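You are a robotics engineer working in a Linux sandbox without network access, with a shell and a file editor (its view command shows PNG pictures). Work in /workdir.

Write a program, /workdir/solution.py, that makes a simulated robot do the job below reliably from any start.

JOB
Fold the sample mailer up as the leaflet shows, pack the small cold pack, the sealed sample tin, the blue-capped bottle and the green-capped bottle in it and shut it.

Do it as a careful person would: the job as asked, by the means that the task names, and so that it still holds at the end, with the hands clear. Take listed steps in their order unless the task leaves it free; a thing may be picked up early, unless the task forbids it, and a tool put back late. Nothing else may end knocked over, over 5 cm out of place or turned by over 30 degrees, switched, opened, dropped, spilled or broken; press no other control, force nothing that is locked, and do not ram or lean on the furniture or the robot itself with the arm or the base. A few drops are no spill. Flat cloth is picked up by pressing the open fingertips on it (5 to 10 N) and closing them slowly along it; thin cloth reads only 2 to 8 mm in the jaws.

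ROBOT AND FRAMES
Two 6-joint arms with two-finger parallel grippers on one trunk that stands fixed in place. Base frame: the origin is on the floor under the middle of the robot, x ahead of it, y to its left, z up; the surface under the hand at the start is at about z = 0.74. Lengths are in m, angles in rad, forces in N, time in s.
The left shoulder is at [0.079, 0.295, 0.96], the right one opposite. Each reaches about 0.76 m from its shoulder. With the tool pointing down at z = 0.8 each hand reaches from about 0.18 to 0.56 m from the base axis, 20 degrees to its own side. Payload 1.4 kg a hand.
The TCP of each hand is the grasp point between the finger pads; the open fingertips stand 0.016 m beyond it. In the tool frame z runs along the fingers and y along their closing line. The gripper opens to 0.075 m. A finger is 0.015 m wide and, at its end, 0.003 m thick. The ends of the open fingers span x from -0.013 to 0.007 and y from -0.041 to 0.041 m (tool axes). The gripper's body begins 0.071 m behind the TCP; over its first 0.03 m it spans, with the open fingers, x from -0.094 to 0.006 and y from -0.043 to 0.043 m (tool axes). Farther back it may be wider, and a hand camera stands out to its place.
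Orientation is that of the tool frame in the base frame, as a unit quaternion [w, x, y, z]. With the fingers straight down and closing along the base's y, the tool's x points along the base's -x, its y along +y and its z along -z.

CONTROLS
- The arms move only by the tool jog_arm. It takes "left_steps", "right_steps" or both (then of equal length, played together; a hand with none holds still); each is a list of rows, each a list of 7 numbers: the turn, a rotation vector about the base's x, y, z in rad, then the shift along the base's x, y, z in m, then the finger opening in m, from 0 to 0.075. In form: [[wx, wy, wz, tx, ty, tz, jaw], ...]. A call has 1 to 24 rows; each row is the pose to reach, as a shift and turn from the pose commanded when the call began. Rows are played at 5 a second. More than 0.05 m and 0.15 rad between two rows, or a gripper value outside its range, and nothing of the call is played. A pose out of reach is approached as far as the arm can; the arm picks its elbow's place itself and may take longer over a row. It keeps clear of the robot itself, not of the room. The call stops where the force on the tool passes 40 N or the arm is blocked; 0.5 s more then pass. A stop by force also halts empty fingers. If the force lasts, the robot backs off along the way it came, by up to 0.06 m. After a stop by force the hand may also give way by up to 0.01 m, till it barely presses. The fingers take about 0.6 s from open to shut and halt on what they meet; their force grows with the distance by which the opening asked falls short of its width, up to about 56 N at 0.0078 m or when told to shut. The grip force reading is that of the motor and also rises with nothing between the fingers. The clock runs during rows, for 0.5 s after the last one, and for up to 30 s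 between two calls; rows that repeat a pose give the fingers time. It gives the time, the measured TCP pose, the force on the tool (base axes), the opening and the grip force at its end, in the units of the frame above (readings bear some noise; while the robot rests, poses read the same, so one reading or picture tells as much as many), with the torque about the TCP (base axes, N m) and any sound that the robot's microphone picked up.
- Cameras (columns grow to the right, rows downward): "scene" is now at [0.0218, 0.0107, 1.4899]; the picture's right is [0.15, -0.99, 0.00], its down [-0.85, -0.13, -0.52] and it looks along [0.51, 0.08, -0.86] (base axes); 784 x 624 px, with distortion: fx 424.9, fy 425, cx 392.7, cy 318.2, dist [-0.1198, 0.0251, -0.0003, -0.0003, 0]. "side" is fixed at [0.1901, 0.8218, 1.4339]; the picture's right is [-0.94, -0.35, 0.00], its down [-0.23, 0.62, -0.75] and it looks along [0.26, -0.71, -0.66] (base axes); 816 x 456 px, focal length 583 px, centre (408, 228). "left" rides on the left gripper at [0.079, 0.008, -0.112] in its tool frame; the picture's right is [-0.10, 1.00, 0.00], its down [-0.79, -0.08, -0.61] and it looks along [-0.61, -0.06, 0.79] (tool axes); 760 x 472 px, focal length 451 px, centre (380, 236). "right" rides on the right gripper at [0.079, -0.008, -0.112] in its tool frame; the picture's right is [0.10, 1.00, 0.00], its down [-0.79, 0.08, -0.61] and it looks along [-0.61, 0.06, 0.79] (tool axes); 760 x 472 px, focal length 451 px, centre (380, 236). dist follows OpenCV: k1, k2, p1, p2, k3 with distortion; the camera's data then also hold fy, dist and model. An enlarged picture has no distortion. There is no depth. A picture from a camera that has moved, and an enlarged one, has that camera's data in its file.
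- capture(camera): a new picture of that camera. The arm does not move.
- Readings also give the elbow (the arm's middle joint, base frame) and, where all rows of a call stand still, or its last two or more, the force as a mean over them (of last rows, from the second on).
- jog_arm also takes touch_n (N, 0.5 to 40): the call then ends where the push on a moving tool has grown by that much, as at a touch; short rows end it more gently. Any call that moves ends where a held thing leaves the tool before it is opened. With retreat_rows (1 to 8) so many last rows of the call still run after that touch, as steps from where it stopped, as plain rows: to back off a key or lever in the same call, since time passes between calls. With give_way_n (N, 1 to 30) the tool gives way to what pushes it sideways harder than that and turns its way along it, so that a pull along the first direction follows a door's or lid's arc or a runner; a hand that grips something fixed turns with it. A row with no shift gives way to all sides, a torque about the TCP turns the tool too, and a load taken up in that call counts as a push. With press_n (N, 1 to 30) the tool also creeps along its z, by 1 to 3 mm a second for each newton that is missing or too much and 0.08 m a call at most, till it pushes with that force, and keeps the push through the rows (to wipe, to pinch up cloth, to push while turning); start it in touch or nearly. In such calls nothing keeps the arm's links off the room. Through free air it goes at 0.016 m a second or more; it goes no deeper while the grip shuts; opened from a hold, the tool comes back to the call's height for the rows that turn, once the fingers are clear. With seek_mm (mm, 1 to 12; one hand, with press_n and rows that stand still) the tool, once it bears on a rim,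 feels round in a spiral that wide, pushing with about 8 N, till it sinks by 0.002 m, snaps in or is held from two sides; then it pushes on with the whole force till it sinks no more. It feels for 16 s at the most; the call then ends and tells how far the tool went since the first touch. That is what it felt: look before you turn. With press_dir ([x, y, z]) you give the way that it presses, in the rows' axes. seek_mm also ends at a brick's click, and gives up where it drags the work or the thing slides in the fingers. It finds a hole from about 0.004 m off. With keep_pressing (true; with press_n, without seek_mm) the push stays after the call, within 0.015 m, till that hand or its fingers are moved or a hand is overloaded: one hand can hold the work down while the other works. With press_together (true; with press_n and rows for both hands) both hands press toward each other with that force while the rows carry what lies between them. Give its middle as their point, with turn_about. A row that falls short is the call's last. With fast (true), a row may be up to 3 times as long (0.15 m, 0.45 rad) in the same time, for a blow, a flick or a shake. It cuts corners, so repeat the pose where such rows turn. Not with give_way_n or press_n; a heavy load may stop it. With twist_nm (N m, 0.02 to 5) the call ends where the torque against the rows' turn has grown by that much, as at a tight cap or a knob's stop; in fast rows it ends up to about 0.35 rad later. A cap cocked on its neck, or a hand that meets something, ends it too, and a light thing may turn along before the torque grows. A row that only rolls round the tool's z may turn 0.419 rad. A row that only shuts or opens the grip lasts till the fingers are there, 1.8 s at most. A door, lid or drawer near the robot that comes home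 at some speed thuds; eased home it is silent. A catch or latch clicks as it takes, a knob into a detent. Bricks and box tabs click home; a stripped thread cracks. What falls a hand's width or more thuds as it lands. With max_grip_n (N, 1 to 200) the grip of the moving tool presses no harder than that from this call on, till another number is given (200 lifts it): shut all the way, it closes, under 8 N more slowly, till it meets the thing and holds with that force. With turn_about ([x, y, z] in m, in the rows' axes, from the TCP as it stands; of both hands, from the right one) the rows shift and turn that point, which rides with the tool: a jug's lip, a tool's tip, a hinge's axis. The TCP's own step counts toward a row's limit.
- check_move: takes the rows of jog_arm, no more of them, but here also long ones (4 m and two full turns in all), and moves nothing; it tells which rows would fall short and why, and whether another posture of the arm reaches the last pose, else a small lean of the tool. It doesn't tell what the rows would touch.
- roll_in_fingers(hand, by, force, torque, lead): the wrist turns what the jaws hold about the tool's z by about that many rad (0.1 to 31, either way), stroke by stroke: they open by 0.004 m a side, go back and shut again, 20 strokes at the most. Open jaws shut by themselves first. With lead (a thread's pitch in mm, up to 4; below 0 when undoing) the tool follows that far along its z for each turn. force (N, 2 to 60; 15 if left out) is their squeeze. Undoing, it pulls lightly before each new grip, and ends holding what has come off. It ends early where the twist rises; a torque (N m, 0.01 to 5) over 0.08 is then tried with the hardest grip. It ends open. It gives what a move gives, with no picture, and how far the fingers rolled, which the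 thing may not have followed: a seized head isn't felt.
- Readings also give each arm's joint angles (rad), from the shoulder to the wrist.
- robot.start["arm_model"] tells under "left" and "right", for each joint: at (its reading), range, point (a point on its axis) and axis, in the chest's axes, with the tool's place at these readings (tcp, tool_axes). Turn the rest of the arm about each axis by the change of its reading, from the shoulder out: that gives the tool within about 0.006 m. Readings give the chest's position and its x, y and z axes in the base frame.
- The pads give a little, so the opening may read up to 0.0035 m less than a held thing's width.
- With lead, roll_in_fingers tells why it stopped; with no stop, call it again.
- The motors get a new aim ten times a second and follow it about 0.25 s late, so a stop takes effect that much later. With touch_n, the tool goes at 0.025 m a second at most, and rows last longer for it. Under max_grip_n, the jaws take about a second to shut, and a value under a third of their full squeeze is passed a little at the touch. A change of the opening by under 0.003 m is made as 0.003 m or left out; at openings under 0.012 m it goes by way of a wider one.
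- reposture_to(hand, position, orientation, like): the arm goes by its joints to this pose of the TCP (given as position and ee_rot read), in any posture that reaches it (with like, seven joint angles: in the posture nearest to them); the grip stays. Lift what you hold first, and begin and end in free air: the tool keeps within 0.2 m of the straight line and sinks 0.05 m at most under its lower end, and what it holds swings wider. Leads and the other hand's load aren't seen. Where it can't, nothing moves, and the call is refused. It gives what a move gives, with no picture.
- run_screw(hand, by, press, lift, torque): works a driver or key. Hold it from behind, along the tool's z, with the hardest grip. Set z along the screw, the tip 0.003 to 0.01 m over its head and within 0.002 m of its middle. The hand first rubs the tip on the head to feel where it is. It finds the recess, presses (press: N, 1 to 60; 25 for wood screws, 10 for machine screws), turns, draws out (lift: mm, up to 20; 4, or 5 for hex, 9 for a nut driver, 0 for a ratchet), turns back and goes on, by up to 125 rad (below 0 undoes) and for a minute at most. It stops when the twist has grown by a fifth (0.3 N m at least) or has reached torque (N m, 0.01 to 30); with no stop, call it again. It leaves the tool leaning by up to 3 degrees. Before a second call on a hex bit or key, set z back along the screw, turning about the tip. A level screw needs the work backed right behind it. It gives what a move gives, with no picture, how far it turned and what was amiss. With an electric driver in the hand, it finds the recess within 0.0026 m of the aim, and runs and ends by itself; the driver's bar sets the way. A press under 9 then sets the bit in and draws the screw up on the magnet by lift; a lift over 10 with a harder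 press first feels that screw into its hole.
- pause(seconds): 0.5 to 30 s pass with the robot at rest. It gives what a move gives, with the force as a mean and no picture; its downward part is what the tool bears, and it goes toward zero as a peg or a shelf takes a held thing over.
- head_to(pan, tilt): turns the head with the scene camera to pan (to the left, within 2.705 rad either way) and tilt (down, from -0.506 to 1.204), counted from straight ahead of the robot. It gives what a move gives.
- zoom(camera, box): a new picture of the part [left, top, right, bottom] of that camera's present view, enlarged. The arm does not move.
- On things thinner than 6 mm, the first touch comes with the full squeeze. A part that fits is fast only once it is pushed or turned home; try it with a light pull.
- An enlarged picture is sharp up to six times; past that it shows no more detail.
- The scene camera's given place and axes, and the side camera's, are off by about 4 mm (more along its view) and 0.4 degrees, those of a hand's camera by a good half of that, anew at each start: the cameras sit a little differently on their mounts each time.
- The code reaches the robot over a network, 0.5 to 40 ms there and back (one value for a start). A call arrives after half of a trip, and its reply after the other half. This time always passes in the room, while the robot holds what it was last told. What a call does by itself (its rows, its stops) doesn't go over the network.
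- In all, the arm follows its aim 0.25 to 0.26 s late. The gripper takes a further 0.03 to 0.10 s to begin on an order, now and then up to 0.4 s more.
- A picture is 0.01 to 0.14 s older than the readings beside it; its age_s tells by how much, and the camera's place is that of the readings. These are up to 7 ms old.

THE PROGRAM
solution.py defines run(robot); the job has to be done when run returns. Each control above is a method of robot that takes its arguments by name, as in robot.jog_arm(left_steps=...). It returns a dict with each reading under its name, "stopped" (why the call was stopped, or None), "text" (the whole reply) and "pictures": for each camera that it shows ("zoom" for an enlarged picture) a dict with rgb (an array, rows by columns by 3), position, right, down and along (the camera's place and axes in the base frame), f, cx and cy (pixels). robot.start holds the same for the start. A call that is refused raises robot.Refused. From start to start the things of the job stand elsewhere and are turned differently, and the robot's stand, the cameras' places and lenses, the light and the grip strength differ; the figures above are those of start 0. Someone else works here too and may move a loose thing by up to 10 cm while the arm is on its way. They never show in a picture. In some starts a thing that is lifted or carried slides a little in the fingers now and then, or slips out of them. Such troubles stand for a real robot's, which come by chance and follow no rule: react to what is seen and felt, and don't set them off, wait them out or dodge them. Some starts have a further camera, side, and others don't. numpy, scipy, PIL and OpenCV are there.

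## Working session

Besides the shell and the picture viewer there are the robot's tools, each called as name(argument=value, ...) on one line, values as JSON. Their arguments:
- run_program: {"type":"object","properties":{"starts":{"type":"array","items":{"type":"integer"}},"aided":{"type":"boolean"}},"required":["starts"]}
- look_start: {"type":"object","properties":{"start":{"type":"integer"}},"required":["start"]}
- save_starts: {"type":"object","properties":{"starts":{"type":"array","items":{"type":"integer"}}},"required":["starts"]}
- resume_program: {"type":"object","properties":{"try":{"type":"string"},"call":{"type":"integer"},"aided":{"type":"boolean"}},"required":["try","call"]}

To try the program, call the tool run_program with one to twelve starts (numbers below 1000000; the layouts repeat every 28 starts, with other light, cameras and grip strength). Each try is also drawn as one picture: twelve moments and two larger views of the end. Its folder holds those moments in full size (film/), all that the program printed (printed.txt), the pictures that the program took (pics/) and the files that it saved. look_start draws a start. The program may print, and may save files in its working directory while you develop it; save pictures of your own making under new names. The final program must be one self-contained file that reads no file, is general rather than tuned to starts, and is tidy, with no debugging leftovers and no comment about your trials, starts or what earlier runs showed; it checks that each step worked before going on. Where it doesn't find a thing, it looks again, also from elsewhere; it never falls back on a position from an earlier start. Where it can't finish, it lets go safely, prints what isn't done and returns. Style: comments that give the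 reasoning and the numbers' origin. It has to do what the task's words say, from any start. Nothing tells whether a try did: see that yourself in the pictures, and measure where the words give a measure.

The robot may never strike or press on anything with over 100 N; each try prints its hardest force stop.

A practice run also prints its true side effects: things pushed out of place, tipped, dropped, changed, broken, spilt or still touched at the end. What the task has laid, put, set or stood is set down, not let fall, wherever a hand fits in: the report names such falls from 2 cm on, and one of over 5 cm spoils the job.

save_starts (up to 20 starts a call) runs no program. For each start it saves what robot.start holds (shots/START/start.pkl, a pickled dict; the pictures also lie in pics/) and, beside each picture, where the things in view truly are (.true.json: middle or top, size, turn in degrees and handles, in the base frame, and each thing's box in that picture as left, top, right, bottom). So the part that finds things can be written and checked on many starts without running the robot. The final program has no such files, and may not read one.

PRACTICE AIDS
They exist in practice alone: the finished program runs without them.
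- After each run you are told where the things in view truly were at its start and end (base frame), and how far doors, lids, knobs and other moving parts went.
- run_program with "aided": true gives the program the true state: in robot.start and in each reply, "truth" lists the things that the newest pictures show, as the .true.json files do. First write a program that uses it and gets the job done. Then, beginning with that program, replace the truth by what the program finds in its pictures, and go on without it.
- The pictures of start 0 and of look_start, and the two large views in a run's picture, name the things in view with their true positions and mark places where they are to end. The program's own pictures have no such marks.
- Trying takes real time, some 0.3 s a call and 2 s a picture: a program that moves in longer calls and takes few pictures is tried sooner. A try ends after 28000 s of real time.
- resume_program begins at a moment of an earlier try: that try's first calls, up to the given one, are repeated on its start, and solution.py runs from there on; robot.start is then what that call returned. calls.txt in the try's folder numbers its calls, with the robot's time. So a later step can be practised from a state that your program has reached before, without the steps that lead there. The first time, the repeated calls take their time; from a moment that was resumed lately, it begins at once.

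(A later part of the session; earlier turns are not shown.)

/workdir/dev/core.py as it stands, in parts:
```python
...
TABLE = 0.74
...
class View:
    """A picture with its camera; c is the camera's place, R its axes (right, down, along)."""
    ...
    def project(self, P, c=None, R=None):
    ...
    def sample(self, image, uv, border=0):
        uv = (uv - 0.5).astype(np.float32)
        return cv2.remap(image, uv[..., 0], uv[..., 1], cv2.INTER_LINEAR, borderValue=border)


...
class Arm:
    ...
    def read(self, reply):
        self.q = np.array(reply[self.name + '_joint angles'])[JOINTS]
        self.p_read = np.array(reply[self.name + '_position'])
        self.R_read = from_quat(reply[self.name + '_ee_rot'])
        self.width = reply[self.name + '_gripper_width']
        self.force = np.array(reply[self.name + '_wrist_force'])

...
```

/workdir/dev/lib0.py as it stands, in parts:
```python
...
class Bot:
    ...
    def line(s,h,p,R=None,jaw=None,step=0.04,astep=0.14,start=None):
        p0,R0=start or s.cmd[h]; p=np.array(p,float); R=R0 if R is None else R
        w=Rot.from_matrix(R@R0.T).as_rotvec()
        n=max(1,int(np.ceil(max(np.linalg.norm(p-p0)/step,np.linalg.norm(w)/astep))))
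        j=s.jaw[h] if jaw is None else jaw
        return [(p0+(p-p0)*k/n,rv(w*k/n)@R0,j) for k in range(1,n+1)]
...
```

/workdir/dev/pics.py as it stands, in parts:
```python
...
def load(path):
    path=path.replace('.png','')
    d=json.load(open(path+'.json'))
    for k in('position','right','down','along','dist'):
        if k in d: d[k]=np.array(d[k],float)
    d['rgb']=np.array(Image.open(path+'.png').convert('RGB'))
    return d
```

```bash
cd /workdir; for f in dbg e_job e_cal e_head x dry geo off pics pnp mont; do echo "#### $f"; cat dev/$f.py; done; cat dev/build.sh
```

```text
#### dbg

import pickle, os, glob
np.set_printoptions(precision=4, suppress=True, linewidth=200)
def save_state(obj, name):
    _reg()
    rig = getattr(obj, 'rig', obj); robot = rig.robot; rig.robot = None; rep = rig.reply; rig.reply = None
    pickle.dump(obj, open(f'state_{name}.pkl', 'wb')); rig.robot = robot; rig.reply = rep
    print('CHECKPOINT', name, 'time', rep['time'])
def load_state(robot, path):
    _reg()
    obj = pickle.load(open(path, 'rb')); rig = getattr(obj, 'rig', obj); rig.robot = robot; rig.reply = robot.start
    return obj
def zoom_at(robot, cam, view, P, half):
    u, v = view.project(P); H, W = view.rgb.shape[:2]; a = half; b = half * H / W
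    u = np.clip(u, a, W - a); v = np.clip(v, b, H - b)
    return robot.zoom(camera=cam, box=[int(u - a), int(v - b), int(u + a), int(v + b)])
def short(n): return ''.join(w[0] for w in n[14:].split()).upper() if n[14:] not in ('lid',) else 'lid'
def tr(r):
    t = r.get('truth', []); m = [x for x in t if x['name'] == 'sample mailer']
    return (f"{m[0]['centre']} y{m[0]['yaw'] + 90} t{m[0]['tilt']} " if m else '') + ' '.join(f"{short(x['name'])}={x['now']:.0f}" for x in sorted(t, key=lambda x: x['name']) if 'now' in x and abs(x['now']) > 0.6)
import sys, types
def _reg():
    m = types.ModuleType('devmod'); m.__dict__.update(globals()); sys.modules['devmod'] = m
    for v in list(globals().values()):
        if isinstance(v, type) and v.__module__ in ('<run_path>', 'devmod'): v.__module__ = 'devmod'
#### e_job

def _peek(self,p=None,half=130,cam='side',update=False,tag=''):
    rig=self.rig
    r=rig.robot.capture(camera=cam) if cam in('left','right') else zoom_at(rig.robot,cam,rig.sidev if cam=='side' else rig.scene,self.box.at(0,0,30) if p is None else p,half)
    print('   truth',tag,tr(r))
    if update:
        for t in r['truth']:
            if t['name']=='sample mailer': self.box.origin=np.array([*t['centre'][:2],0.74]); self.box.yaw=(t['yaw']+90+90)%360-90
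            if 'now' in t and t['name'][14:].replace('lid wing','wing').replace('tuck ','') in self.box.angles: self.box.angles[t['name'][14:].replace('lid wing','wing').replace('tuck ','')]=t['now']
    rig.o,rig.Rm=self.box.origin,self.box.R
    return r
Job.peek=_peek
def resume(robot,path):
    global rig,L,R,job,box
    job=load_state(robot,path)
    if isinstance(job,Rig):
        rig=job; job=Job.__new__(Job); job.rig=rig; job.box=Mailer(); job.edge=0.285
        job.box.origin=rig.o; job.box.yaw=np.degrees(np.arctan2(rig.Rm[1,0],rig.Rm[0,0]))
    rig=job.rig; L,R=rig.arms; box=job.box
    for a in rig.arms: a.push=np.r_[a.push,np.zeros(6)][:6]
def guard(f):
    def run(robot):
        try: f(robot)
        except Failed as e: print('FAILED',e)
    return run
def tip(a): return box.local(a.pose()[0]).round(1)
DRY=os.getcwd()=='/tmp/dry'
def fake(**k):
    if DRY:
        for n,v in k.items(): setattr(box,n,v)
        rig.o,rig.Rm=box.origin,box.R
#### e_cal
def run(robot):
    rig=Rig(robot); L,R=rig.arms
    t=[t for t in robot.start['truth'] if t['name']=='sample mailer'][0]
    o=np.array([*t['centre'][:2],0.74]); Rm=rz(t['yaw']+90)
    rig.scene=View(robot.start['pictures']['scene']); rig.sidev=View(robot.start['pictures']['side']); rig.o=o; rig.Rm=Rm
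    for a in rig.arms: rig.reposture(a,np.array([0.3,0.4*a.side,0.96]),DOWN)
    for a in rig.arms:
        s=a.side
        for k,(x,y,z,roll,pitch,yaw) in enumerate([(-.03,.12,.10,0,-15,20),(-.04,.06,.07,35,-10,0),(0,.12,.07,40,0,60),(.02,.04,.08,10,-35,40),(-.07,.0,.07,0,0,-20),(-.06,.1,.07,0,-30,90),(0.02,.1,.06,20,-40,-10)]):
            rig.go(a,o+[x,y*s,z],rx(-s*roll)@ry(pitch)@rz(-s*yaw)@DOWN,0.0,speed=0.2)
            e=(a.pose()[0]-a.aim[0])*1000; rig.settle(a); print('err',e.round(1),((a.pose()[0]-a.aim[0])*1000).round(1),(a.bias*1000).round(0))
            if sight(rig,a,o,Rm): res=a.calibrate()
        print(res.round(1),(a.cal*1000).round(1))
        rig.go(a,[0.33,0.36*s,0.9],DOWN,speed=0.2)
    save_state(rig,'cal')
#### e_head
def setup(robot,path):
    global rig,L,R
    rig=load_state(robot,path); L,R=rig.arms
    for a in rig.arms: a.push=np.r_[a.push,np.zeros(6)][:6]
def M(x,y,z): return rig.o+rig.Rm@np.array([x,y,z])/1000
def loc(p): return (rig.Rm.T@(p-rig.o)*1000).round(1)
def H(a,yaw=0,out=0,back=0): return rig.Rm@ry(-back)@rx(-a.side*out)@rz(-a.side*yaw)@DOWN
def F(x,y,z): return rig.Rm@np.array([x,y,z],float)
def look(tag,cam='side',at=(0,0,30),half=150,upd=False):
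    if cam in('left','right'): r=rig.robot.capture(camera=cam)
    else: r=zoom_at(rig.robot,cam,rig.sidev if cam=='side' else rig.scene,M(*at),half)
    print(tag,'L',loc(L.pose()[0]),'R',loc(R.pose()[0]),tr(r))
    if upd:
        t=[t for t in r['truth'] if t['name']=='sample mailer'][0]
        rig.o=np.array([*t['centre'][:2],0.74]); rig.Rm=rz(t['yaw']+90)
    return r
def ang(r,name):
    v=[x['now'] for x in r['truth'] if x['name']=='sample mailer '+name]
    return v[0] if v else None
def press(a,x,y,Q,N=10,jaw=0.0):
    rig.go(a,M(x,y,40),Q,jaw); rig.go(a,M(x,y,6)); rig.settle(a); rig.go(a,M(x,y,2),speed=0.03); rig.go(a,push=[0,0,-N],hold=1)
def peek(name):
    r=rig.robot.zoom(camera=L.name,box=[230,60,530,246]); return ang(r,name)

def guard(f):
    def run(robot):
        try: f(robot)
        except Failed as e: print('FAILED',e)
    return run
def U(th): return np.array([-np.cos(np.radians(th)),0,np.sin(np.radians(th))])
def drag(o1,Rm1,N=4):
    pts={a:np.array([0,a.side*0.135,0.002]) for a in rig.arms}; Q={a:ry(-15)@rx(-a.side*20)@rz(-a.side*60)@DOWN for a in rig.arms}
    p0={a:rig.o+rig.Rm@pts[a] for a in rig.arms}; p1={a:o1+Rm1@pts[a] for a in rig.arms}
    rig.move({a:[(p0[a]+[0,0,.04],Q[a],0),(p0[a]+[0,0,.008],)] for a in rig.arms}); rig.settle(L,R,within=0.003)
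    rig.move({a:[(p0[a],),(None,None,None,[0,0,-N])] for a in rig.arms},speed=0.012,hold=1)
    f={a:(N+2)*unit(p1[a]-p0[a])*min(1,np.linalg.norm(p1[a]-p0[a])/0.004)+[0,0,-N] for a in rig.arms}
    rig.move({a:[(None,None,None,f[a]),(p1[a],None,None,f[a]),(None,None,None,f[a]),(None,None,None,f[a]),(None,None,None,[0,0,-N]),(p1[a]+[0,0,.002],),(p1[a]+[0,0,.04],)] for a in rig.arms},speed=0.05)
def press(a,x,y,Q,N=10,jaw=0.0):
    rig.go(a,M(x,y,40),Q,jaw); rig.go(a,M(x,y,10)); rig.settle(a); rig.go(a,M(x,y,2),speed=0.012); rig.go(a,push=[0,0,-N],hold=1)
def tq(a): return rig.Rm.T@np.array(rig.reply[a.name+'_torque']),rig.Rm.T@a.force
def peeks(*names):
    r=zoom_at(rig.robot,'side',rig.sidev,M(0,120,40),120); return r
def sidelift(a,f=5,upto=45,log=False):
    s=a.side; jaw=0.04; Q=H(a,0,13,0); n=F(0,s,0)
    oy=np.array([0,np.sign(Q[:,1]@n)*jaw/2,0]); off=Q@oy
    P=lambda r,z: M(0,s*(103.3+r),z)-off
    rig.go(a,P(146,40),Q,jaw); rig.go(a,P(142,8)); rig.settle(a)
    rig.go(a,P(141,-1),speed=0.01,hold=1)
    rig.move({a:[(P(135,-1),None,None,-2*n+[0,0,-2]),(P(133,-1),None,None,-f*n+[0,0,-2]),(P(132,-1),None,None,-f*n)]},speed=0.01,hold=1)
    rig.go(a,P(131,12),push=-f*n,speed=0.015)
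    rig.move({a:[(P(132*np.cos(t),132*np.sin(t)),None,None,-f*n*(1-t)) for t in np.radians(np.arange(10,upto+1,5))]},speed=0.03)
    return P
#### x
@guard
def run(robot):
    resume(robot,'/workdir/runs/064_start0/state_wings.pkl')
    job.tuck(R,L)
    rig.go(R,box.at(0,-220,140))
    rig.pause(20)
    job.peek(box.at(0,0,50),half=110,cam='scene')
    job.peek(box.at(0,0,50),half=130)
    save_state(job,'shut')
#### dry
"""dry run of solution.py against an ideal robot: python errors, IK misses, arm-arm and beam gaps"""
import sys, os, pickle, numpy as np
os.makedirs('/tmp/dry',exist_ok=True); os.chdir('/tmp/dry')
G={'__name__':'devmod'}; exec(open('/workdir/solution.py').read(),G); exec(open('/workdir/dev/geo.py').read(),G)
class Fake:
    class Refused(Exception): pass
    def __init__(s):
        s.s0=pickle.load(open('/workdir/shots/0/start.pkl','rb')); s.arms={n:G['Arm'](n,s.s0) for n in ('left','right')}
        s.t=0; s.n=0; s.jaw={n:0.075 for n in s.arms}; s.start=dict(s.s0); s.rig=None
        s.truth=None
    def sync(s,rig):
        s.rig=rig
        for a in rig.arms: b=s.arms[a.name]; b.q=a.q.copy(); b.cmd=a.cmd; s.jaw[a.name]=a.jaw
    def reply(s):
        r={'time':round(s.t,1),'stopped':None,'text':'','pictures':{k:s.s0['pictures']['scene' if k=='zoom' else k] for k in ('left','right','scene','side','zoom')}}
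        o,Rm=s.rig.o,s.rig.Rm
        r['truth']=[{'name':'sample mailer','centre':[*o[:2].round(3).tolist(),0.741],'yaw':round(np.degrees(np.arctan2(Rm[1,0],Rm[0,0]))-90),'tilt':0}]+[{'name':'sample mailer '+n,'now':float(os.environ.get('ANG',30))} for n in G['PANELS'] if n!='base' and os.environ.get('ANG')]
        for n,a in s.arms.items():
            p,R=a.chain(a.q)[:2]; r[n+'_joint angles']=list(np.insert(a.q,2,0)); r[n+'_position']=list(p); r[n+'_ee_rot']=G['to_quat'](R)
            r[n+'_gripper_width']=s.jaw[n] if s.jaw[n]>0 else 0.06; r[n+'_wrist_force']=[0,0,0]; r[n+'_torque']=[0,0,0]; r[n+'_gripper_force']=0
        return r
    def goto(s,n,p,R):
        a=s.arms[n]; a.q,miss=a.solve(p+R@G['TIP'],R,a.q); return miss
    def check(s):
        S={n:G['arm_spheres'](a,a.q,s.jaw[n]) for n,a in s.arms.items()}
        return G['gap'](S['left'],S['right']),min(G['beam'](x) for x in S.values())
    def jog_arm(s,**k):
        s.n+=1; rows={n:k[n+'_steps'] for n in s.arms if n+'_steps' in k}; c0={n:s.arms[n].cmd for n in rows}; worst=((999,),999); miss=0
        for i in range(len(next(iter(rows.values())))):
            for n in rows:
                r=rows[n][i]; a=s.arms[n]; a.cmd=(c0[n][0]+r[3:6],G['rot'](r[:3])@c0[n][1]); miss=max(miss,s.goto(n,*a.cmd)); s.jaw[n]=r[6]
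            s.t+=0.2
            if i%3==0 or i==len(rows[n])-1:
                g,b=s.check(); worst=(min(worst[0],g),min(worst[1],b))
        s.t+=0.5
        if worst[0][0]<25 or worst[1]<15 or miss>0.003: print(f'  DRY call {s.n}: gap {worst[0]} beam {worst[1]} miss {miss:.3f}', [f.lineno for f in __import__('traceback').extract_stack()[1:-3]][-2:])
        return s.reply()
    def reposture_to(s,hand,position,orientation,like=None):
        s.arms[hand].cmd=(np.array(position),G['from_quat'](orientation)); s.goto(hand,*s.arms[hand].cmd); s.t+=2; return s.reply()
    def pause(s,seconds): s.t+=seconds; return s.reply()
    def capture(s,camera): return s.reply()
    def zoom(s,camera,box): return s.reply()
    def head_to(s,**k): return s.reply()
robot=Fake(); ls=G['load_state']
def load_state(rb,path):
    obj=ls(rb,path); rb.sync(getattr(obj,'rig',obj)); return obj
G['load_state']=load_state; G['save_state']=lambda *a: None
G['run'](robot); print('dry time',round(robot.t),'calls',robot.n)
#### geo
# offline clearance model and drawing (dev only)
import pickle
def _line(a,b,n): return [np.array(a,float)+(np.array(b,float)-a)*t for t in np.linspace(0,1,n)]
def hand_spheres(jaw):
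    """tool frame about the shut tips, mm: x,y,z,r,tag (0 tip, 1 finger, 2 body, 3 camera)"""
    S=[]
    for s in (1,-1):
        for h in (1.5,6,12,18,25,32,40,48,56,63,70,77):
            t=3+0.12*h if h<25 else min(24,6+0.4*(h-25)); w=6+h if h<=56 else min(97,62+(h-56)*2.5)
            r=min(t/2,4)
            for x in np.linspace(6-r,-w+r,int((w+6)/9)+2):
                for y in {r,t-r}: S.append([x,s*(jaw*500+y),-h,r,0 if h<20 else 1])
    for x in np.linspace(-87,-4,7):
        for y in np.linspace(-31,31,5): S.append([x,y,-91,12,2])
    for h in range(110,200,15): S.append([-44,0,-h,29,2])
    S.append([-82,0,-115,15,2])
    for x in range(-10,70,10): S.append([x,0,-138,6,3])
    S.append([85,0,-138,20,3])
    return np.array(S)
def arm_spheres(a,q,jaw):
    p,R,axes,pts=a.chain(q); tip=p+R@TIP
    S=hand_spheres(jaw); out=np.c_[tip+S[:,:3]@R.T/1000,S[:,3]/1000,S[:,4]]
    ex=[]
    for d in (0.0,0.015,0.028): ex.append([*(pts[4]+d*axes[4]),0.034,4])
    for P in _line(pts[3],pts[4]+0.0*axes[4],5): ex.append([*P,0.034,4])
    for d in (-0.015,0.015): ex.append([*(pts[3]+d*axes[3]),0.036,4])
    for P in _line(pts[3],pts[2],9)[1:]: ex.append([*P,0.04,5])
    out=np.r_[out,ex]
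    # carry over to the calibrated pose
    pt,Rt,_=a.tip(q); out[:,:3]=(out[:,:3]-tip)@(Rt@R.T).T+pt
    return out
def poly_dist(P,poly):
    """P in the flat blank's frame (mm) to the panel's mid-plane polygon"""
    A=np.array(poly,float); B=np.roll(A,-1,0); d=B-A
    t=np.clip(((P[:,None,:2]-A)*d).sum(2)/(d*d).sum(1),0,1)
    e=np.linalg.norm(P[:,None,:2]-A-t[...,None]*d,axis=2).min(1)
    c=((A[:,1]>P[:,1:2])!=(B[:,1]>P[:,1:2]))&(P[:,0:1]<A[:,0]+d[:,0]*(P[:,1:2]-A[:,1])/np.where(d[:,1]==0,1e-9,d[:,1]))
    e[c.sum(1)%2==1]=0
    return np.hypot(e,P[:,2]-1.5)-1.5
TAGS=['tip','finger','body','cam','wrist','forearm']
def clearance(S,o,Rm,angles,below=8):
    P=(S[:,:3]-o)@Rm*1000; out={}
    for n,(Q,t) in panel_frames(angles).items():
        d=poly_dist((P-t)@Q,PANELS[n][3])-S[:,3]*1000; k=d.argmin()
        if d[k]<below: out[n]=(round(d[k]),TAGS[int(S[k,4])])
    m=S[:,4]>0; z=P[m,2]-S[m,3]*1000
    if z.min()<30 and S[m][z.argmin(),4]>1: out['table']=(round(z.min()),TAGS[int(S[m][z.argmin(),4])])
    return out
def gap(S,T):
    d=np.linalg.norm(S[:,None,:3]-T[None,:,:3],axis=2)-S[:,None,3]-T[None,:,3]; i,j=np.unravel_index(d.argmin(),d.shape)
    return round(d[i,j]*1000),TAGS[int(S[i,4])],TAGS[int(T[j,4])]
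def draw(Ss,o,Rm,angles,size=380,scale=0.75,title=''):
    ims=[]
    for V in (np.array([[0,-1,0],[-1,0,0],[0,0,-1.]]),np.array([[0,-1,0],[0,0,-1],[1,0,0.]]),np.array([[-1,0,0],[0,0,-1],[0,-1,0.]])):
        im=np.full((size,size,3),255,np.uint8); items=[]; c=np.array([20,0,110])
        uv=lambda P: ((P-c)@V[:2].T*scale+size/2).astype(np.int32)
        for n,(Q,t) in panel_frames(angles).items():
            P=np.array([[*p,1.5] for p in PANELS[n][3]])@Q.T+t; items.append((P.mean(0)@V[2],'p',uv(P)))
        for k,S in enumerate(Ss):
            P=(S[:,:3]-o)@Rm*1000
            for p,r,g in zip(P,S[:,3],S[:,4]): items.append((p@V[2],'s',(uv(p),max(1,int(r*1000*scale)),(200-25*int(g),120,60) if k==0 else (60,120,200-25*int(g)))))
        for _,kind,d in sorted(items,key=lambda x:-x[0]):
            if kind=='p': cv2.fillPoly(im,[d],(140,190,225))
            else: cv2.circle(im,tuple(map(int,d[0])),d[1],d[2],-1)
        for _,kind,d in items:
            if kind=='p': cv2.polylines(im,[d],True,(0,0,0),1)
        ims.append(im)
    im=np.hstack(ims); cv2.putText(im,title,(4,14),0,0.45,(0,0,200)); return im
def offline(start=0):
    s=pickle.load(open(f'/workdir/shots/{start}/start.pkl','rb')); return [Arm(n,s) for n in SIDE]
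def beam(S):
    d=np.hypot(np.maximum(S[:,0]-0.153,0),np.maximum(np.abs(S[:,2]-0.862)-0.031,0))-S[:,3]; return round(d.min()*1000)
#### off
import numpy as np
np.set_printoptions(precision=2,suppress=True,linewidth=200)
for f in ('core','model','geo'): exec(open(f'/workdir/dev/{f}.py').read())
L,R=offline()
o=np.array([0.37,0,0.74]); Rm=np.eye(3)
def M(x,y,z): return o+Rm@np.array([x,y,z])/1000
def H(a,yaw=0,out=0,back=0): return Rm@ry(-back)@rx(-a.side*out)@rz(-a.side*yaw)@DOWN
def put(a,p,Q,jaw=0):
    best=min((a.solve(p,Q,np.array(q0)) for q0 in (a.q_aim,[0.7*a.side,0.7,1.7,0.3,1.57,0],)),key=lambda x:x[1]); a.q_aim=best[0]
    return arm_spheres(a,best[0],jaw),best[0],best[1]
def pushed(a,q,f,jaw): return arm_spheres(a,q+a.tip(q)[2][:3].T@np.array(f,float)/STIFFNESS,jaw)
def on(panel,ang,pt,Q=np.eye(3)):
    Rp,t=panel_frames(ang)[panel]; return M(*(Rp@np.array(pt,float)+t)),Rm@Rp@Q
def low(S):
    m=S[:,4]>1; z=S[m,2]-S[m,3]-0.74; k=z.argmin(); return round(z[k]*1000),TAGS[int(S[m][k,4])]
def show(tag,a,p,Q,jaw,ang,below=3):
    S,q,m=put(a,p,Q,jaw); c=clearance(S,o,Rm,ang,below); c.pop('table',0)
    print(tag,f'miss{m*1000:.0f}',q.round(2),'low',low(S),'beam',beam(S),c); return S
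#### pics
import json,numpy as np,cv2
from PIL import Image
def load(path):
    path=path.replace('.png','')
    d=json.load(open(path+'.json'))
    for k in('position','right','down','along','dist'):
        if k in d: d[k]=np.array(d[k],float)
    d['rgb']=np.array(Image.open(path+'.png').convert('RGB'))
    return d
#### pnp
from lib0 import *
HALF=[(-108.3,0),(-109.8,5.6),(-113.8,9.6),(-119.3,11.2),(-119.3,100.7),(-117.3,100.7),(-116,124.8),(-101.6,150),(-60.5,150),(-56.5,146),None,
 (-55.6,150),(-55.6,169),(-51.6,169),(-47.5,237),None,(47.5,237),(51.6,169),(55.6,169),(55.6,150),None,(57.5,146),(61.5,150),(101.6,150),(116,124.8),(117.3,100.7),None,
 (124.3,103),(128.3,112),(134,121),(142,130),(153,139),(166.6,148.3),(198.3,148.3),(218.3,93.3),(224.5,93.3),(224.5,87.8),(262,87.8),(270,86.2),(277.6,81.4),(282.4,74.2),(284,65.8),(284,0),None,
 (17,94.5),(17,99),(40,99),(40,94.5),(17,94.5),None,(-40,94.5),(-40,99),(-17,99),(-17,94.5),(-40,94.5)]
def samples(step=3):
    P=[];N=[];I=[]
    for i,(a,b) in enumerate(zip(HALF[:-1],HALF[1:])):
        if a is None or b is None: continue
        a=np.array(a,float);b=np.array(b,float);L=np.linalg.norm(b-a); d=(b-a)/L; n=np.array([-d[1],d[0]])
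        if i>=len(HALF)-11: n=-n
        k=max(1,int((L-2)/step))
        for t in (np.arange(k)+.5)/k:
            p=a+d*(1+t*(L-2))
            for s in(1,-1): P.append([p[0],s*p[1],3]); N.append([n[0],s*n[1],0]); I.append(i)
    return np.array(P)/1000,np.array(N),np.array(I)
SP,SN,SI=samples()
def cardness(rgb):
    f=cv2.GaussianBlur(rgb.astype(np.float32),(0,0),0.8)
    return f[...,0]-0.5*f[...,1]-0.5*f[...,2], f.sum(2)/3
def campose(pic): 
    u,_,v=np.linalg.svd(np.array([pic['right'],pic['down'],pic['along']]).T); return np.array(pic['position']),u@v
def withpose(pic,c,R): return dict(pic,position=c,right=R[:,0],down=R[:,1],along=R[:,2])
def fit(pic,o,Rm,radii=(60,40,25,12,6,4,3)):
    c,R=campose(pic); F,B=cardness(pic['rgb']); H,W=F.shape
    ref=np.median(F[F>0.6*np.percentile(F,99)]); bref=np.median(B[F>0.6*np.percentile(F,99)])
    dark=cv2.dilate(cv2.morphologyEx(((B<0.5*bref)&(F<0.3*ref)).astype(np.uint8),cv2.MORPH_OPEN,np.ones((7,7))),np.ones((7,7))).astype(np.float32)
    G=np.clip(F/ref,0,1)
    P=o+SP@Rm.T; N=SN@Rm.T
    for r in radii:
        for it in range(2):
            p=withpose(pic,c,R); uv=project(p,P); T=project(p,P+1e-3*np.cross([0,0,1],N))-uv; m=project(p,P+1e-3*N)-uv
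            n=np.c_[T[:,1],-T[:,0]]; n/=np.linalg.norm(n,axis=1)[:,None]; n*=np.sign((n*m).sum(1))[:,None]
            ds=max(0.5,r/20); s=np.arange(-r-2*ds,r+2*ds+.01,ds); X=(uv[:,None]+s[None,:,None]*n[:,None]-0.5).astype(np.float32)
            g=cv2.remap(G,X[...,0],X[...,1],cv2.INTER_LINEAR); dk=cv2.remap(dark,X[...,0],X[...,1],cv2.INTER_LINEAR,borderValue=1)
            cr=(g[:,:-1]>=.5)&(g[:,1:]<.5)&(dk[:,:-1]+dk[:,1:]==0)
            pos=s[:-1]+ds*(g[:,:-1]-.5)/np.maximum(g[:,:-1]-g[:,1:],1e-6)
            k=np.argmin(np.where(cr,np.abs(pos),1e9),1); ok=cr.any(1)&((P-c)@R[:,2]>0.03); d=pos[np.arange(len(k)),k]
            J=[]
            for a in range(6):
                e=np.zeros(6);e[a]=1e-5
                J.append(((project(withpose(pic,c+e[:3],rv(e[3:])@R),P)-uv)*n).sum(1)/1e-5)
            J=np.array(J).T[ok]; y=d[ok]; w=np.ones(len(y)); x=np.zeros(6)
            for _ in range(5):
                x=np.linalg.solve(J.T@(J*w[:,None])+np.diag([1e3*r*r]*3+[10*r*r]*3),J.T@(w*y)); w=1/(1+((y-J@x)/(r/5))**2)**2
            c=c+x[:3]; R=rv(x[3:])@R
    mm=d/np.abs((m*n).sum(1))
    return c,R,ok,d,mm
#### mont
import sys
from PIL import Image, ImageDraw
# usage: mont.py cols width files...
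cols=int(sys.argv[1]); w=int(sys.argv[2]); fs=sys.argv[3:]
ims=[Image.open(f).convert('RGB') for f in fs]
ims=[i.resize((w,int(i.size[1]*w/i.size[0])),Image.LANCZOS) for i in ims]
rows=[ims[k:k+cols] for k in range(0,len(ims),cols)]
H=sum(max(i.size[1] for i in r) for r in rows)
W=Image.new('RGB',(cols*w,H)); y=0; k=0
for r in rows:
    for c,i in enumerate(r):
        W.paste(i,(c*w,y)); ImageDraw.Draw(W).text((c*w+3,y+3),fs[k].split('/')[-1][:-4],fill=(255,255,0)); k+=1
    y+=max(i.size[1] for i in r)
W.save('/tmp/m.png')
#!/bin/bash
cd /workdir; cat dev/core.py dev/model.py dev/blank.py dev/job.py dev/dbg.py dev/e_job.py "$@" > solution.py; python3 -m py_compile solution.py
```

```bash
cd /workdir; python3 dev/mont.py 3 640 shots/0/pics/000_scene.png shots/2/pics/000_scene.png shots/6/pics/000_scene.png shots/8/pics/000_scene.png shots/9/pics/000_scene.png shots/13/pics/000_scene.png; ls shots/0/pics; cat shots/0/pics/000_scene.json; cat shots/0/pics/000_scene.true.json | head -c 3000; ls runs | tail -5; ls runs/065_start0 runs/065_start0/pics | head -60
```

```text
000_left.json
000_left.png
000_left.true.json
000_right.json
000_right.png
000_right.true.json
000_scene.json
000_scene.png
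000_scene.true.json
000_side.json
000_side.png
000_side.true.json
{"position": [0.0218, 0.0107, 1.4899], "right": [0.1549, -0.9879, 0.0], "down": [-0.8456, -0.1326, -0.5171], "along": [0.5109, 0.0801, -0.8559], "f": 424.9, "cx": 392.7, "cy": 318.2, "fy": 425.0, "dist": [-0.1198, 0.0251, -0.0003, -0.0003, 0], "model": "radial", "age_s": 0.035}{"time_s": 0.0, "things": [{"name": "sample mailer", "centre": [0.434, 0.024, 0.741], "size": [0.206, 0.108, 0.003], "yaw": -102.0, "tilt": 0, "foot_top_z": [0.74, 0.743], "box": [360, 297, 474, 376]}, {"name": "small cold pack", "centre": [0.553, -0.292, 0.749], "size": [0.085, 0.05, 0.018], "yaw": -42.0, "tilt": 0, "foot_top_z": [0.74, 0.758], "box": [553, 286, 594, 324]}, {"name": "sample mailer inside", "top": [0.438, 0.023, 0.743], "size": [0.162, 0.081], "yaw": -102.0}, {"name": "sealed sample tin", "centre": [0.346, -0.294, 0.751], "size": [0.05, 0.05, 0.022], "yaw": 144.0, "tilt": 0, "foot_top_z": [0.74, 0.762], "box": [565, 381, 596, 410]}, {"name": "blue-capped bottle", "centre": [0.389, 0.423, 0.753], "size": [0.074, 0.026, 0.026], "yaw": -12.0, "tilt": 0, "foot_top_z": [0.74, 0.766], "box": [205, 306, 235, 342]}, {"name": "green-capped bottle", "centre": [0.626, 0.329, 0.753], "size": [0.074, 0.026, 0.026], "yaw": -111.0, "tilt": 0, "foot_top_z": [0.74, 0.766]}, {"name": "sample mailer right front ear", "centre": [0.324, -0.079, 0.741], "handles": [[0.324, -0.098, 0.741]], "moves": "turns", "axis": [-0.98, 0.21, 0.0], "pivot": [0.327, -0.055, 0.741], "now": -0.0, "shut_open": [90.0, 0.0], "box": [448, 376, 482, 408]}, {"name": "sample mailer left front ear", "centre": [0.377, 0.163, 0.741], "handles": [[0.385, 0.18, 0.741]], "moves": "turns", "axis": [0.98, -0.21, 0.0], "pivot": [0.37, 0.14, 0.741], "now": -0.0, "shut_open":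 [90.0, 0.0], "box": [329, 334, 361, 367]}, {"name": "sample mailer right outer wall", "centre": [0.405, -0.109, 0.741], "moves": "turns", "axis": [-0.98, 0.21, 0.0], "pivot": [0.412, -0.077, 0.741], "now": -0.0, "shut_open": [90.0, 0.0], "box": [459, 328, 507, 388]}, {"name": "sample mailer right wall top", "centre": [0.397, -0.144, 0.741], "moves": "turns", "axis": [-0.98, 0.21, 0.0], "pivot": [0.398, -0.141, 0.741], "now": 0.0, "shut_open": [90.0, 0.0], "box": [493, 341, 509, 386]}, {"name": "sample mailer right inner wall", "centre": [0.39, -0.179, 0.741], "handles": [[0.384, -0.202, 0.741]], "moves": "turns", "axis": [-0.98, 0.21, 0.0], "pivot": [0.396, -0.147, 0.741], "now": 0.0, "shut_open": [90.0, 0.0], "box": [496, 341, 540, 397]}, {"name": "sample mailer front wall", "centre": [0.35, 0.042, 0.741], "moves": "turns", "axis": [0.21, 0.98, 0.0], "pivot": [0.381, 0.035, 0.741], "now": 0.0, "shut_open": [90.0, 0.0], "box": [347, 341, 458, 405]}, {"name": "sample mailer left wall top", "centre": [0.47, 0.192, 0.741], "moves": "turns", "axis": [0.98, -0.21, 0.0], "pivot": [0.47, 0.188, 0.741], "now": 0.0, "shut_open": [90.0, 0.0], "box": [328, 289, 351, 329]}, {"name": "sample mailer left outer wall", "centre": [0.463, 0.157, 0.741], "moves": "turns", "axis": [0.98, -0.21, 0.0], "pivot": [0.456, 0.125, 0.741], "now": -0.0, "shut_open": [90.0, 0.0], "box": [330, 288, 380, 341]}, {"name": "sample mailer left inner wall", "centre": [0.478, 0.226, 0.741], "handles": [[0.483, 0.25, 0.741]], "moves": "turns", "axis": 061_start0
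062_start0
063_start0
064_start0
065_start0
runs/065_start0:
calls.txt
film
film.png
pics
printed.txt
solution.py
state_shut.pkl

runs/065_start0/pics:
618_zoom.json
618_zoom.png
622_zoom.json
622_zoom.png
625_zoom.json
625_zoom.png
632_zoom.json
632_zoom.png
634_zoom.json
634_zoom.png
636_zoom.json
636_zoom.png
638_zoom.json
638_zoom.png
640_zoom.json
640_zoom.png
642_zoom.json
642_zoom.png
644_zoom.json
644_zoom.png
646_zoom.json
646_zoom.png
649_zoom.json
649_zoom.png
653_zoom.json
653_zoom.png
654_zoom.json
654_zoom.png
```

View /tmp/m.png

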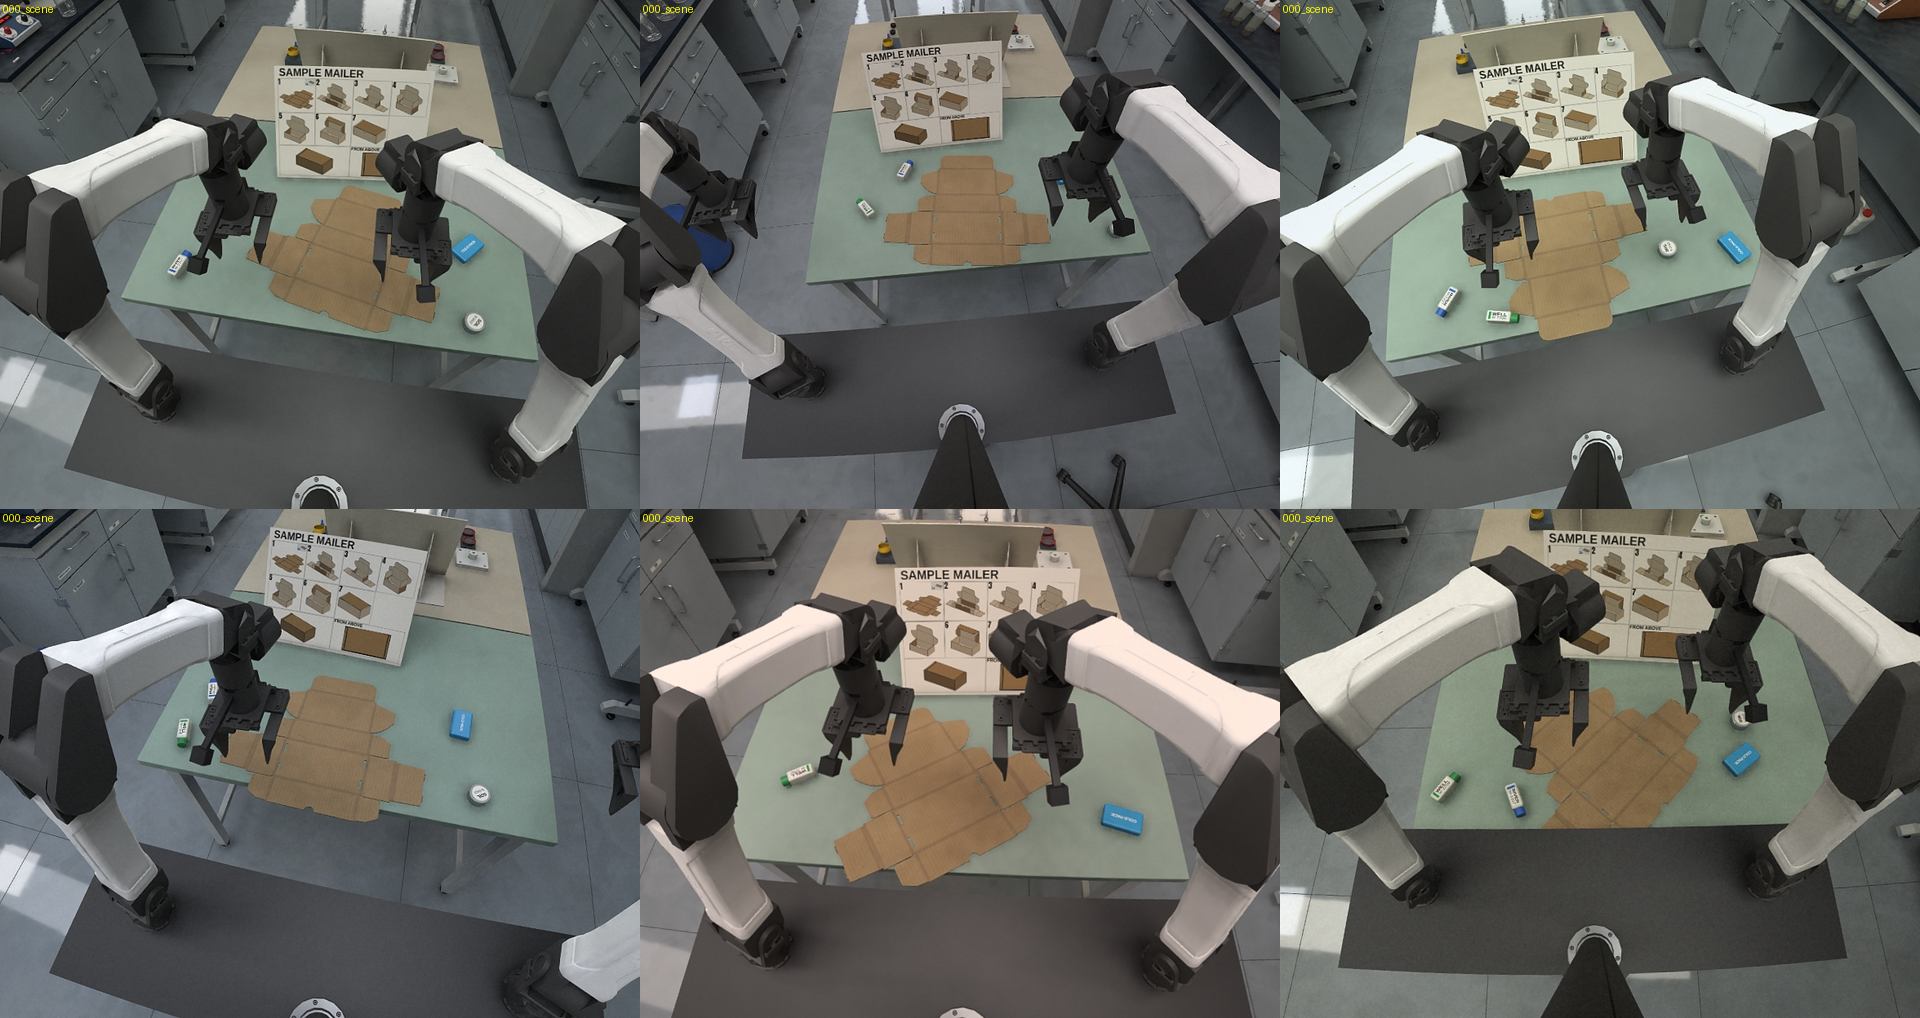

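```bash
cd /workdir; cat > /tmp/t1.py <<'EOF'
import pickle, json, numpy as np, cv2
np.set_printoptions(precision=2,suppress=True,linewidth=200)
for f in ('core','model','blank'): exec(open(f'/workdir/dev/{f}.py').read())
ims=[]
for n in range(14):
    s=pickle.load(open(f'shots/{n}/start.pkl','rb')); v=View(s['pictures']['scene'])
    X,Y=np.meshgrid(np.arange(0.95,0.15,-0.003),np.arange(0.7,-0.7,-0.003),indexing='ij')
    im=v.sample(v.rgb,v.project(np.stack([X,Y,0*X+TABLE],-1))).copy()
    for y in (-0.5,-0.4,0,0.4,0.5): cv2.line(im,(int((0.7-y)/0.003),0),(int((0.7-y)/0.003),300),(255,255,0),1)
    for x in (0.3,0.5,0.7): cv2.line(im,(0,int((0.95-x)/0.003)),(500,int((0.95-x)/0.003)),(255,255,0),1)
    cv2.putText(im,str(n),(4,16),0,0.6,(255,0,0),2); ims.append(im)
ims+= [0*ims[0]]*2
cv2.imwrite('/tmp/m.png',np.vstack([np.hstack(ims[k:k+4]) for k in range(0,16,4)])[...,::-1])
EOF
python3 /tmp/t1.py; ls runs/062_start0/pics | grep png | tr '\n' ' '
```

```text
449_zoom.png 457_zoom.png 461_right.png 480_zoom.png 483_right.png 505_zoom.png 508_left.png 529_zoom.png 532_left.png 554_zoom.png 
```

View /tmp/m.png

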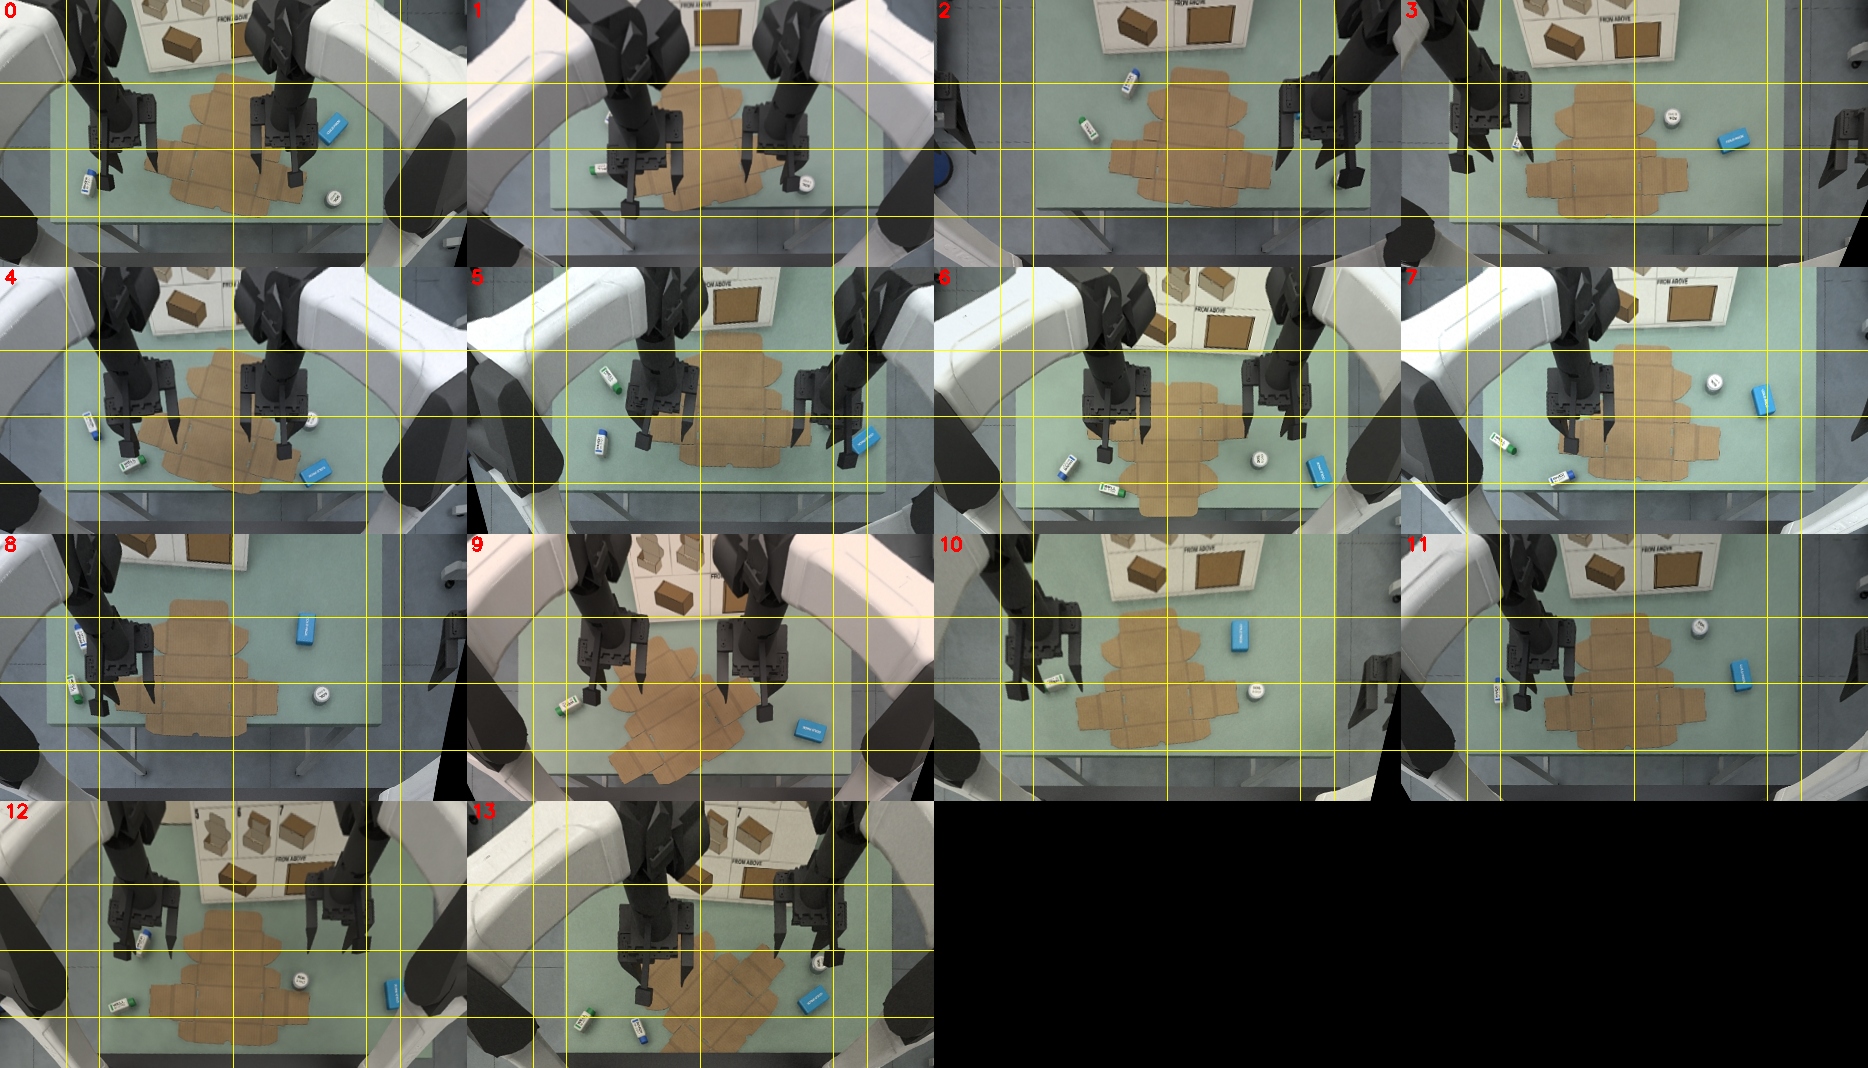

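```bash
cd /workdir; python3 dev/mont.py 3 600 runs/062_start0/pics/{461_right,483_right,508_left,532_left,554_zoom}.png runs/065_start0/pics/653_zoom.png; python3 - <<'EOF'
import json,glob
for n in range(14):
    T={}
    for f in glob.glob(f'/workdir/shots/{n}/pics/*.true.json'):
        for t in json.load(open(f))['things']: T[t['name']]=t
    print(n,[(k.split()[-2][:4] if k!='sample mailer' else 'M',t['centre'][:2],t['yaw']) for k,t in T.items() if 'size' in t and 'centre' in t])
EOF
```

```text
0 [('M', [0.434, 0.024], -102.0), ('cold', [0.553, -0.292], -42.0), ('samp', [0.346, -0.294], 144.0), ('blue', [0.389, 0.423], -12.0), ('gree', [0.626, 0.329], -111.0)]
1 [('M', [0.455, -0.02], -78.0), ('cold', [0.636, -0.244], -15.0), ('samp', [0.388, -0.308], 74.0), ('blue', [0.596, 0.249], -27.0), ('gree', [0.435, 0.284], 93.0)]
2 [('M', [0.458, -0.065], -96.0), ('cold', [0.618, -0.412], 100.0), ('samp', [0.406, -0.503], 153.0), ('blue', [0.686, 0.111], -26.0), ('gree', [0.55, 0.234], 36.0)]
3 [('M', [0.414, 0.078], -87.0), ('cold', [0.52, -0.295], -70.0), ('samp', [0.582, -0.113], 90.0), ('blue', [0.514, 0.33], -19.0), ('gree', [0.554, 0.468], -53.0)]
4 [('M', [0.411, 0.038], -105.0), ('cold', [0.328, -0.245], 121.0), ('samp', [0.479, -0.227], -23.0), ('blue', [0.46, 0.405], -158.0), ('gree', [0.351, 0.288], -63.0)]
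5 [('M', [0.471, -0.084], -91.0), ('cold', [0.427, -0.475], 127.0), ('samp', [0.484, -0.379], 7.0), ('blue', [0.413, 0.295], -6.0), ('gree', [0.597, 0.267], -142.0)]
6 [('M', [0.485, -0.007], 90.0), ('cold', [0.334, -0.455], 20.0), ('samp', [0.367, -0.276], 4.0), ('blue', [0.342, 0.286], 143.0), ('gree', [0.276, 0.156], -105.0)]
7 [('M', [0.428, -0.019], -92.0), ('cold', [0.541, -0.385], -165.0), ('samp', [0.587, -0.238], 45.0), ('blue', [0.308, 0.208], -66.0), ('gree', [0.409, 0.379], -124.0)]
8 [('M', [0.461, 0.104], -92.0), ('cold', [0.652, -0.218], 175.0), ('samp', [0.456, -0.261], 123.0), ('blue', [0.618, 0.433], 19.0), ('gree', [0.472, 0.456], -164.0)]
9 [('M', [0.362, 0.05], -59.0), ('cold', [0.354, -0.321], 74.0), ('samp', [0.588, -0.134], -29.0), ('blue', [0.67, 0.309], 173.0), ('gree', [0.424, 0.39], 119.0)]
10 [('M', [0.429, 0.033], -83.0), ('cold', [0.628, -0.208], -179.0), ('samp', [0.464, -0.255], -92.0), ('blue', [0.585, 0.413], 64.0), ('gree', [0.483, 0.338], 110.0)]
11 [('M', [0.413, 0.02], -86.0), ('cold', [0.508, -0.324], -169.0), ('samp', [0.644, -0.199], -126.0), ('blue', [0.457, 0.387], 2.0), ('gree', [0.583, 0.276], 90.0)]
12 [('M', [0.338, 0.014], -93.0), ('cold', [0.366, -0.478], 7.0), ('samp', [0.403, -0.196], -104.0), ('blue', [0.513, 0.269], -22.0), ('gree', [0.329, 0.329], -68.0)]
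13 [('M', [0.316, -0.072], -43.0), ('cold', [0.347, -0.351], 126.0), ('samp', [0.453, -0.367], 7.0), ('blue', [0.252, 0.169], -158.0), ('gree', [0.285, 0.329], -34.0)]
```

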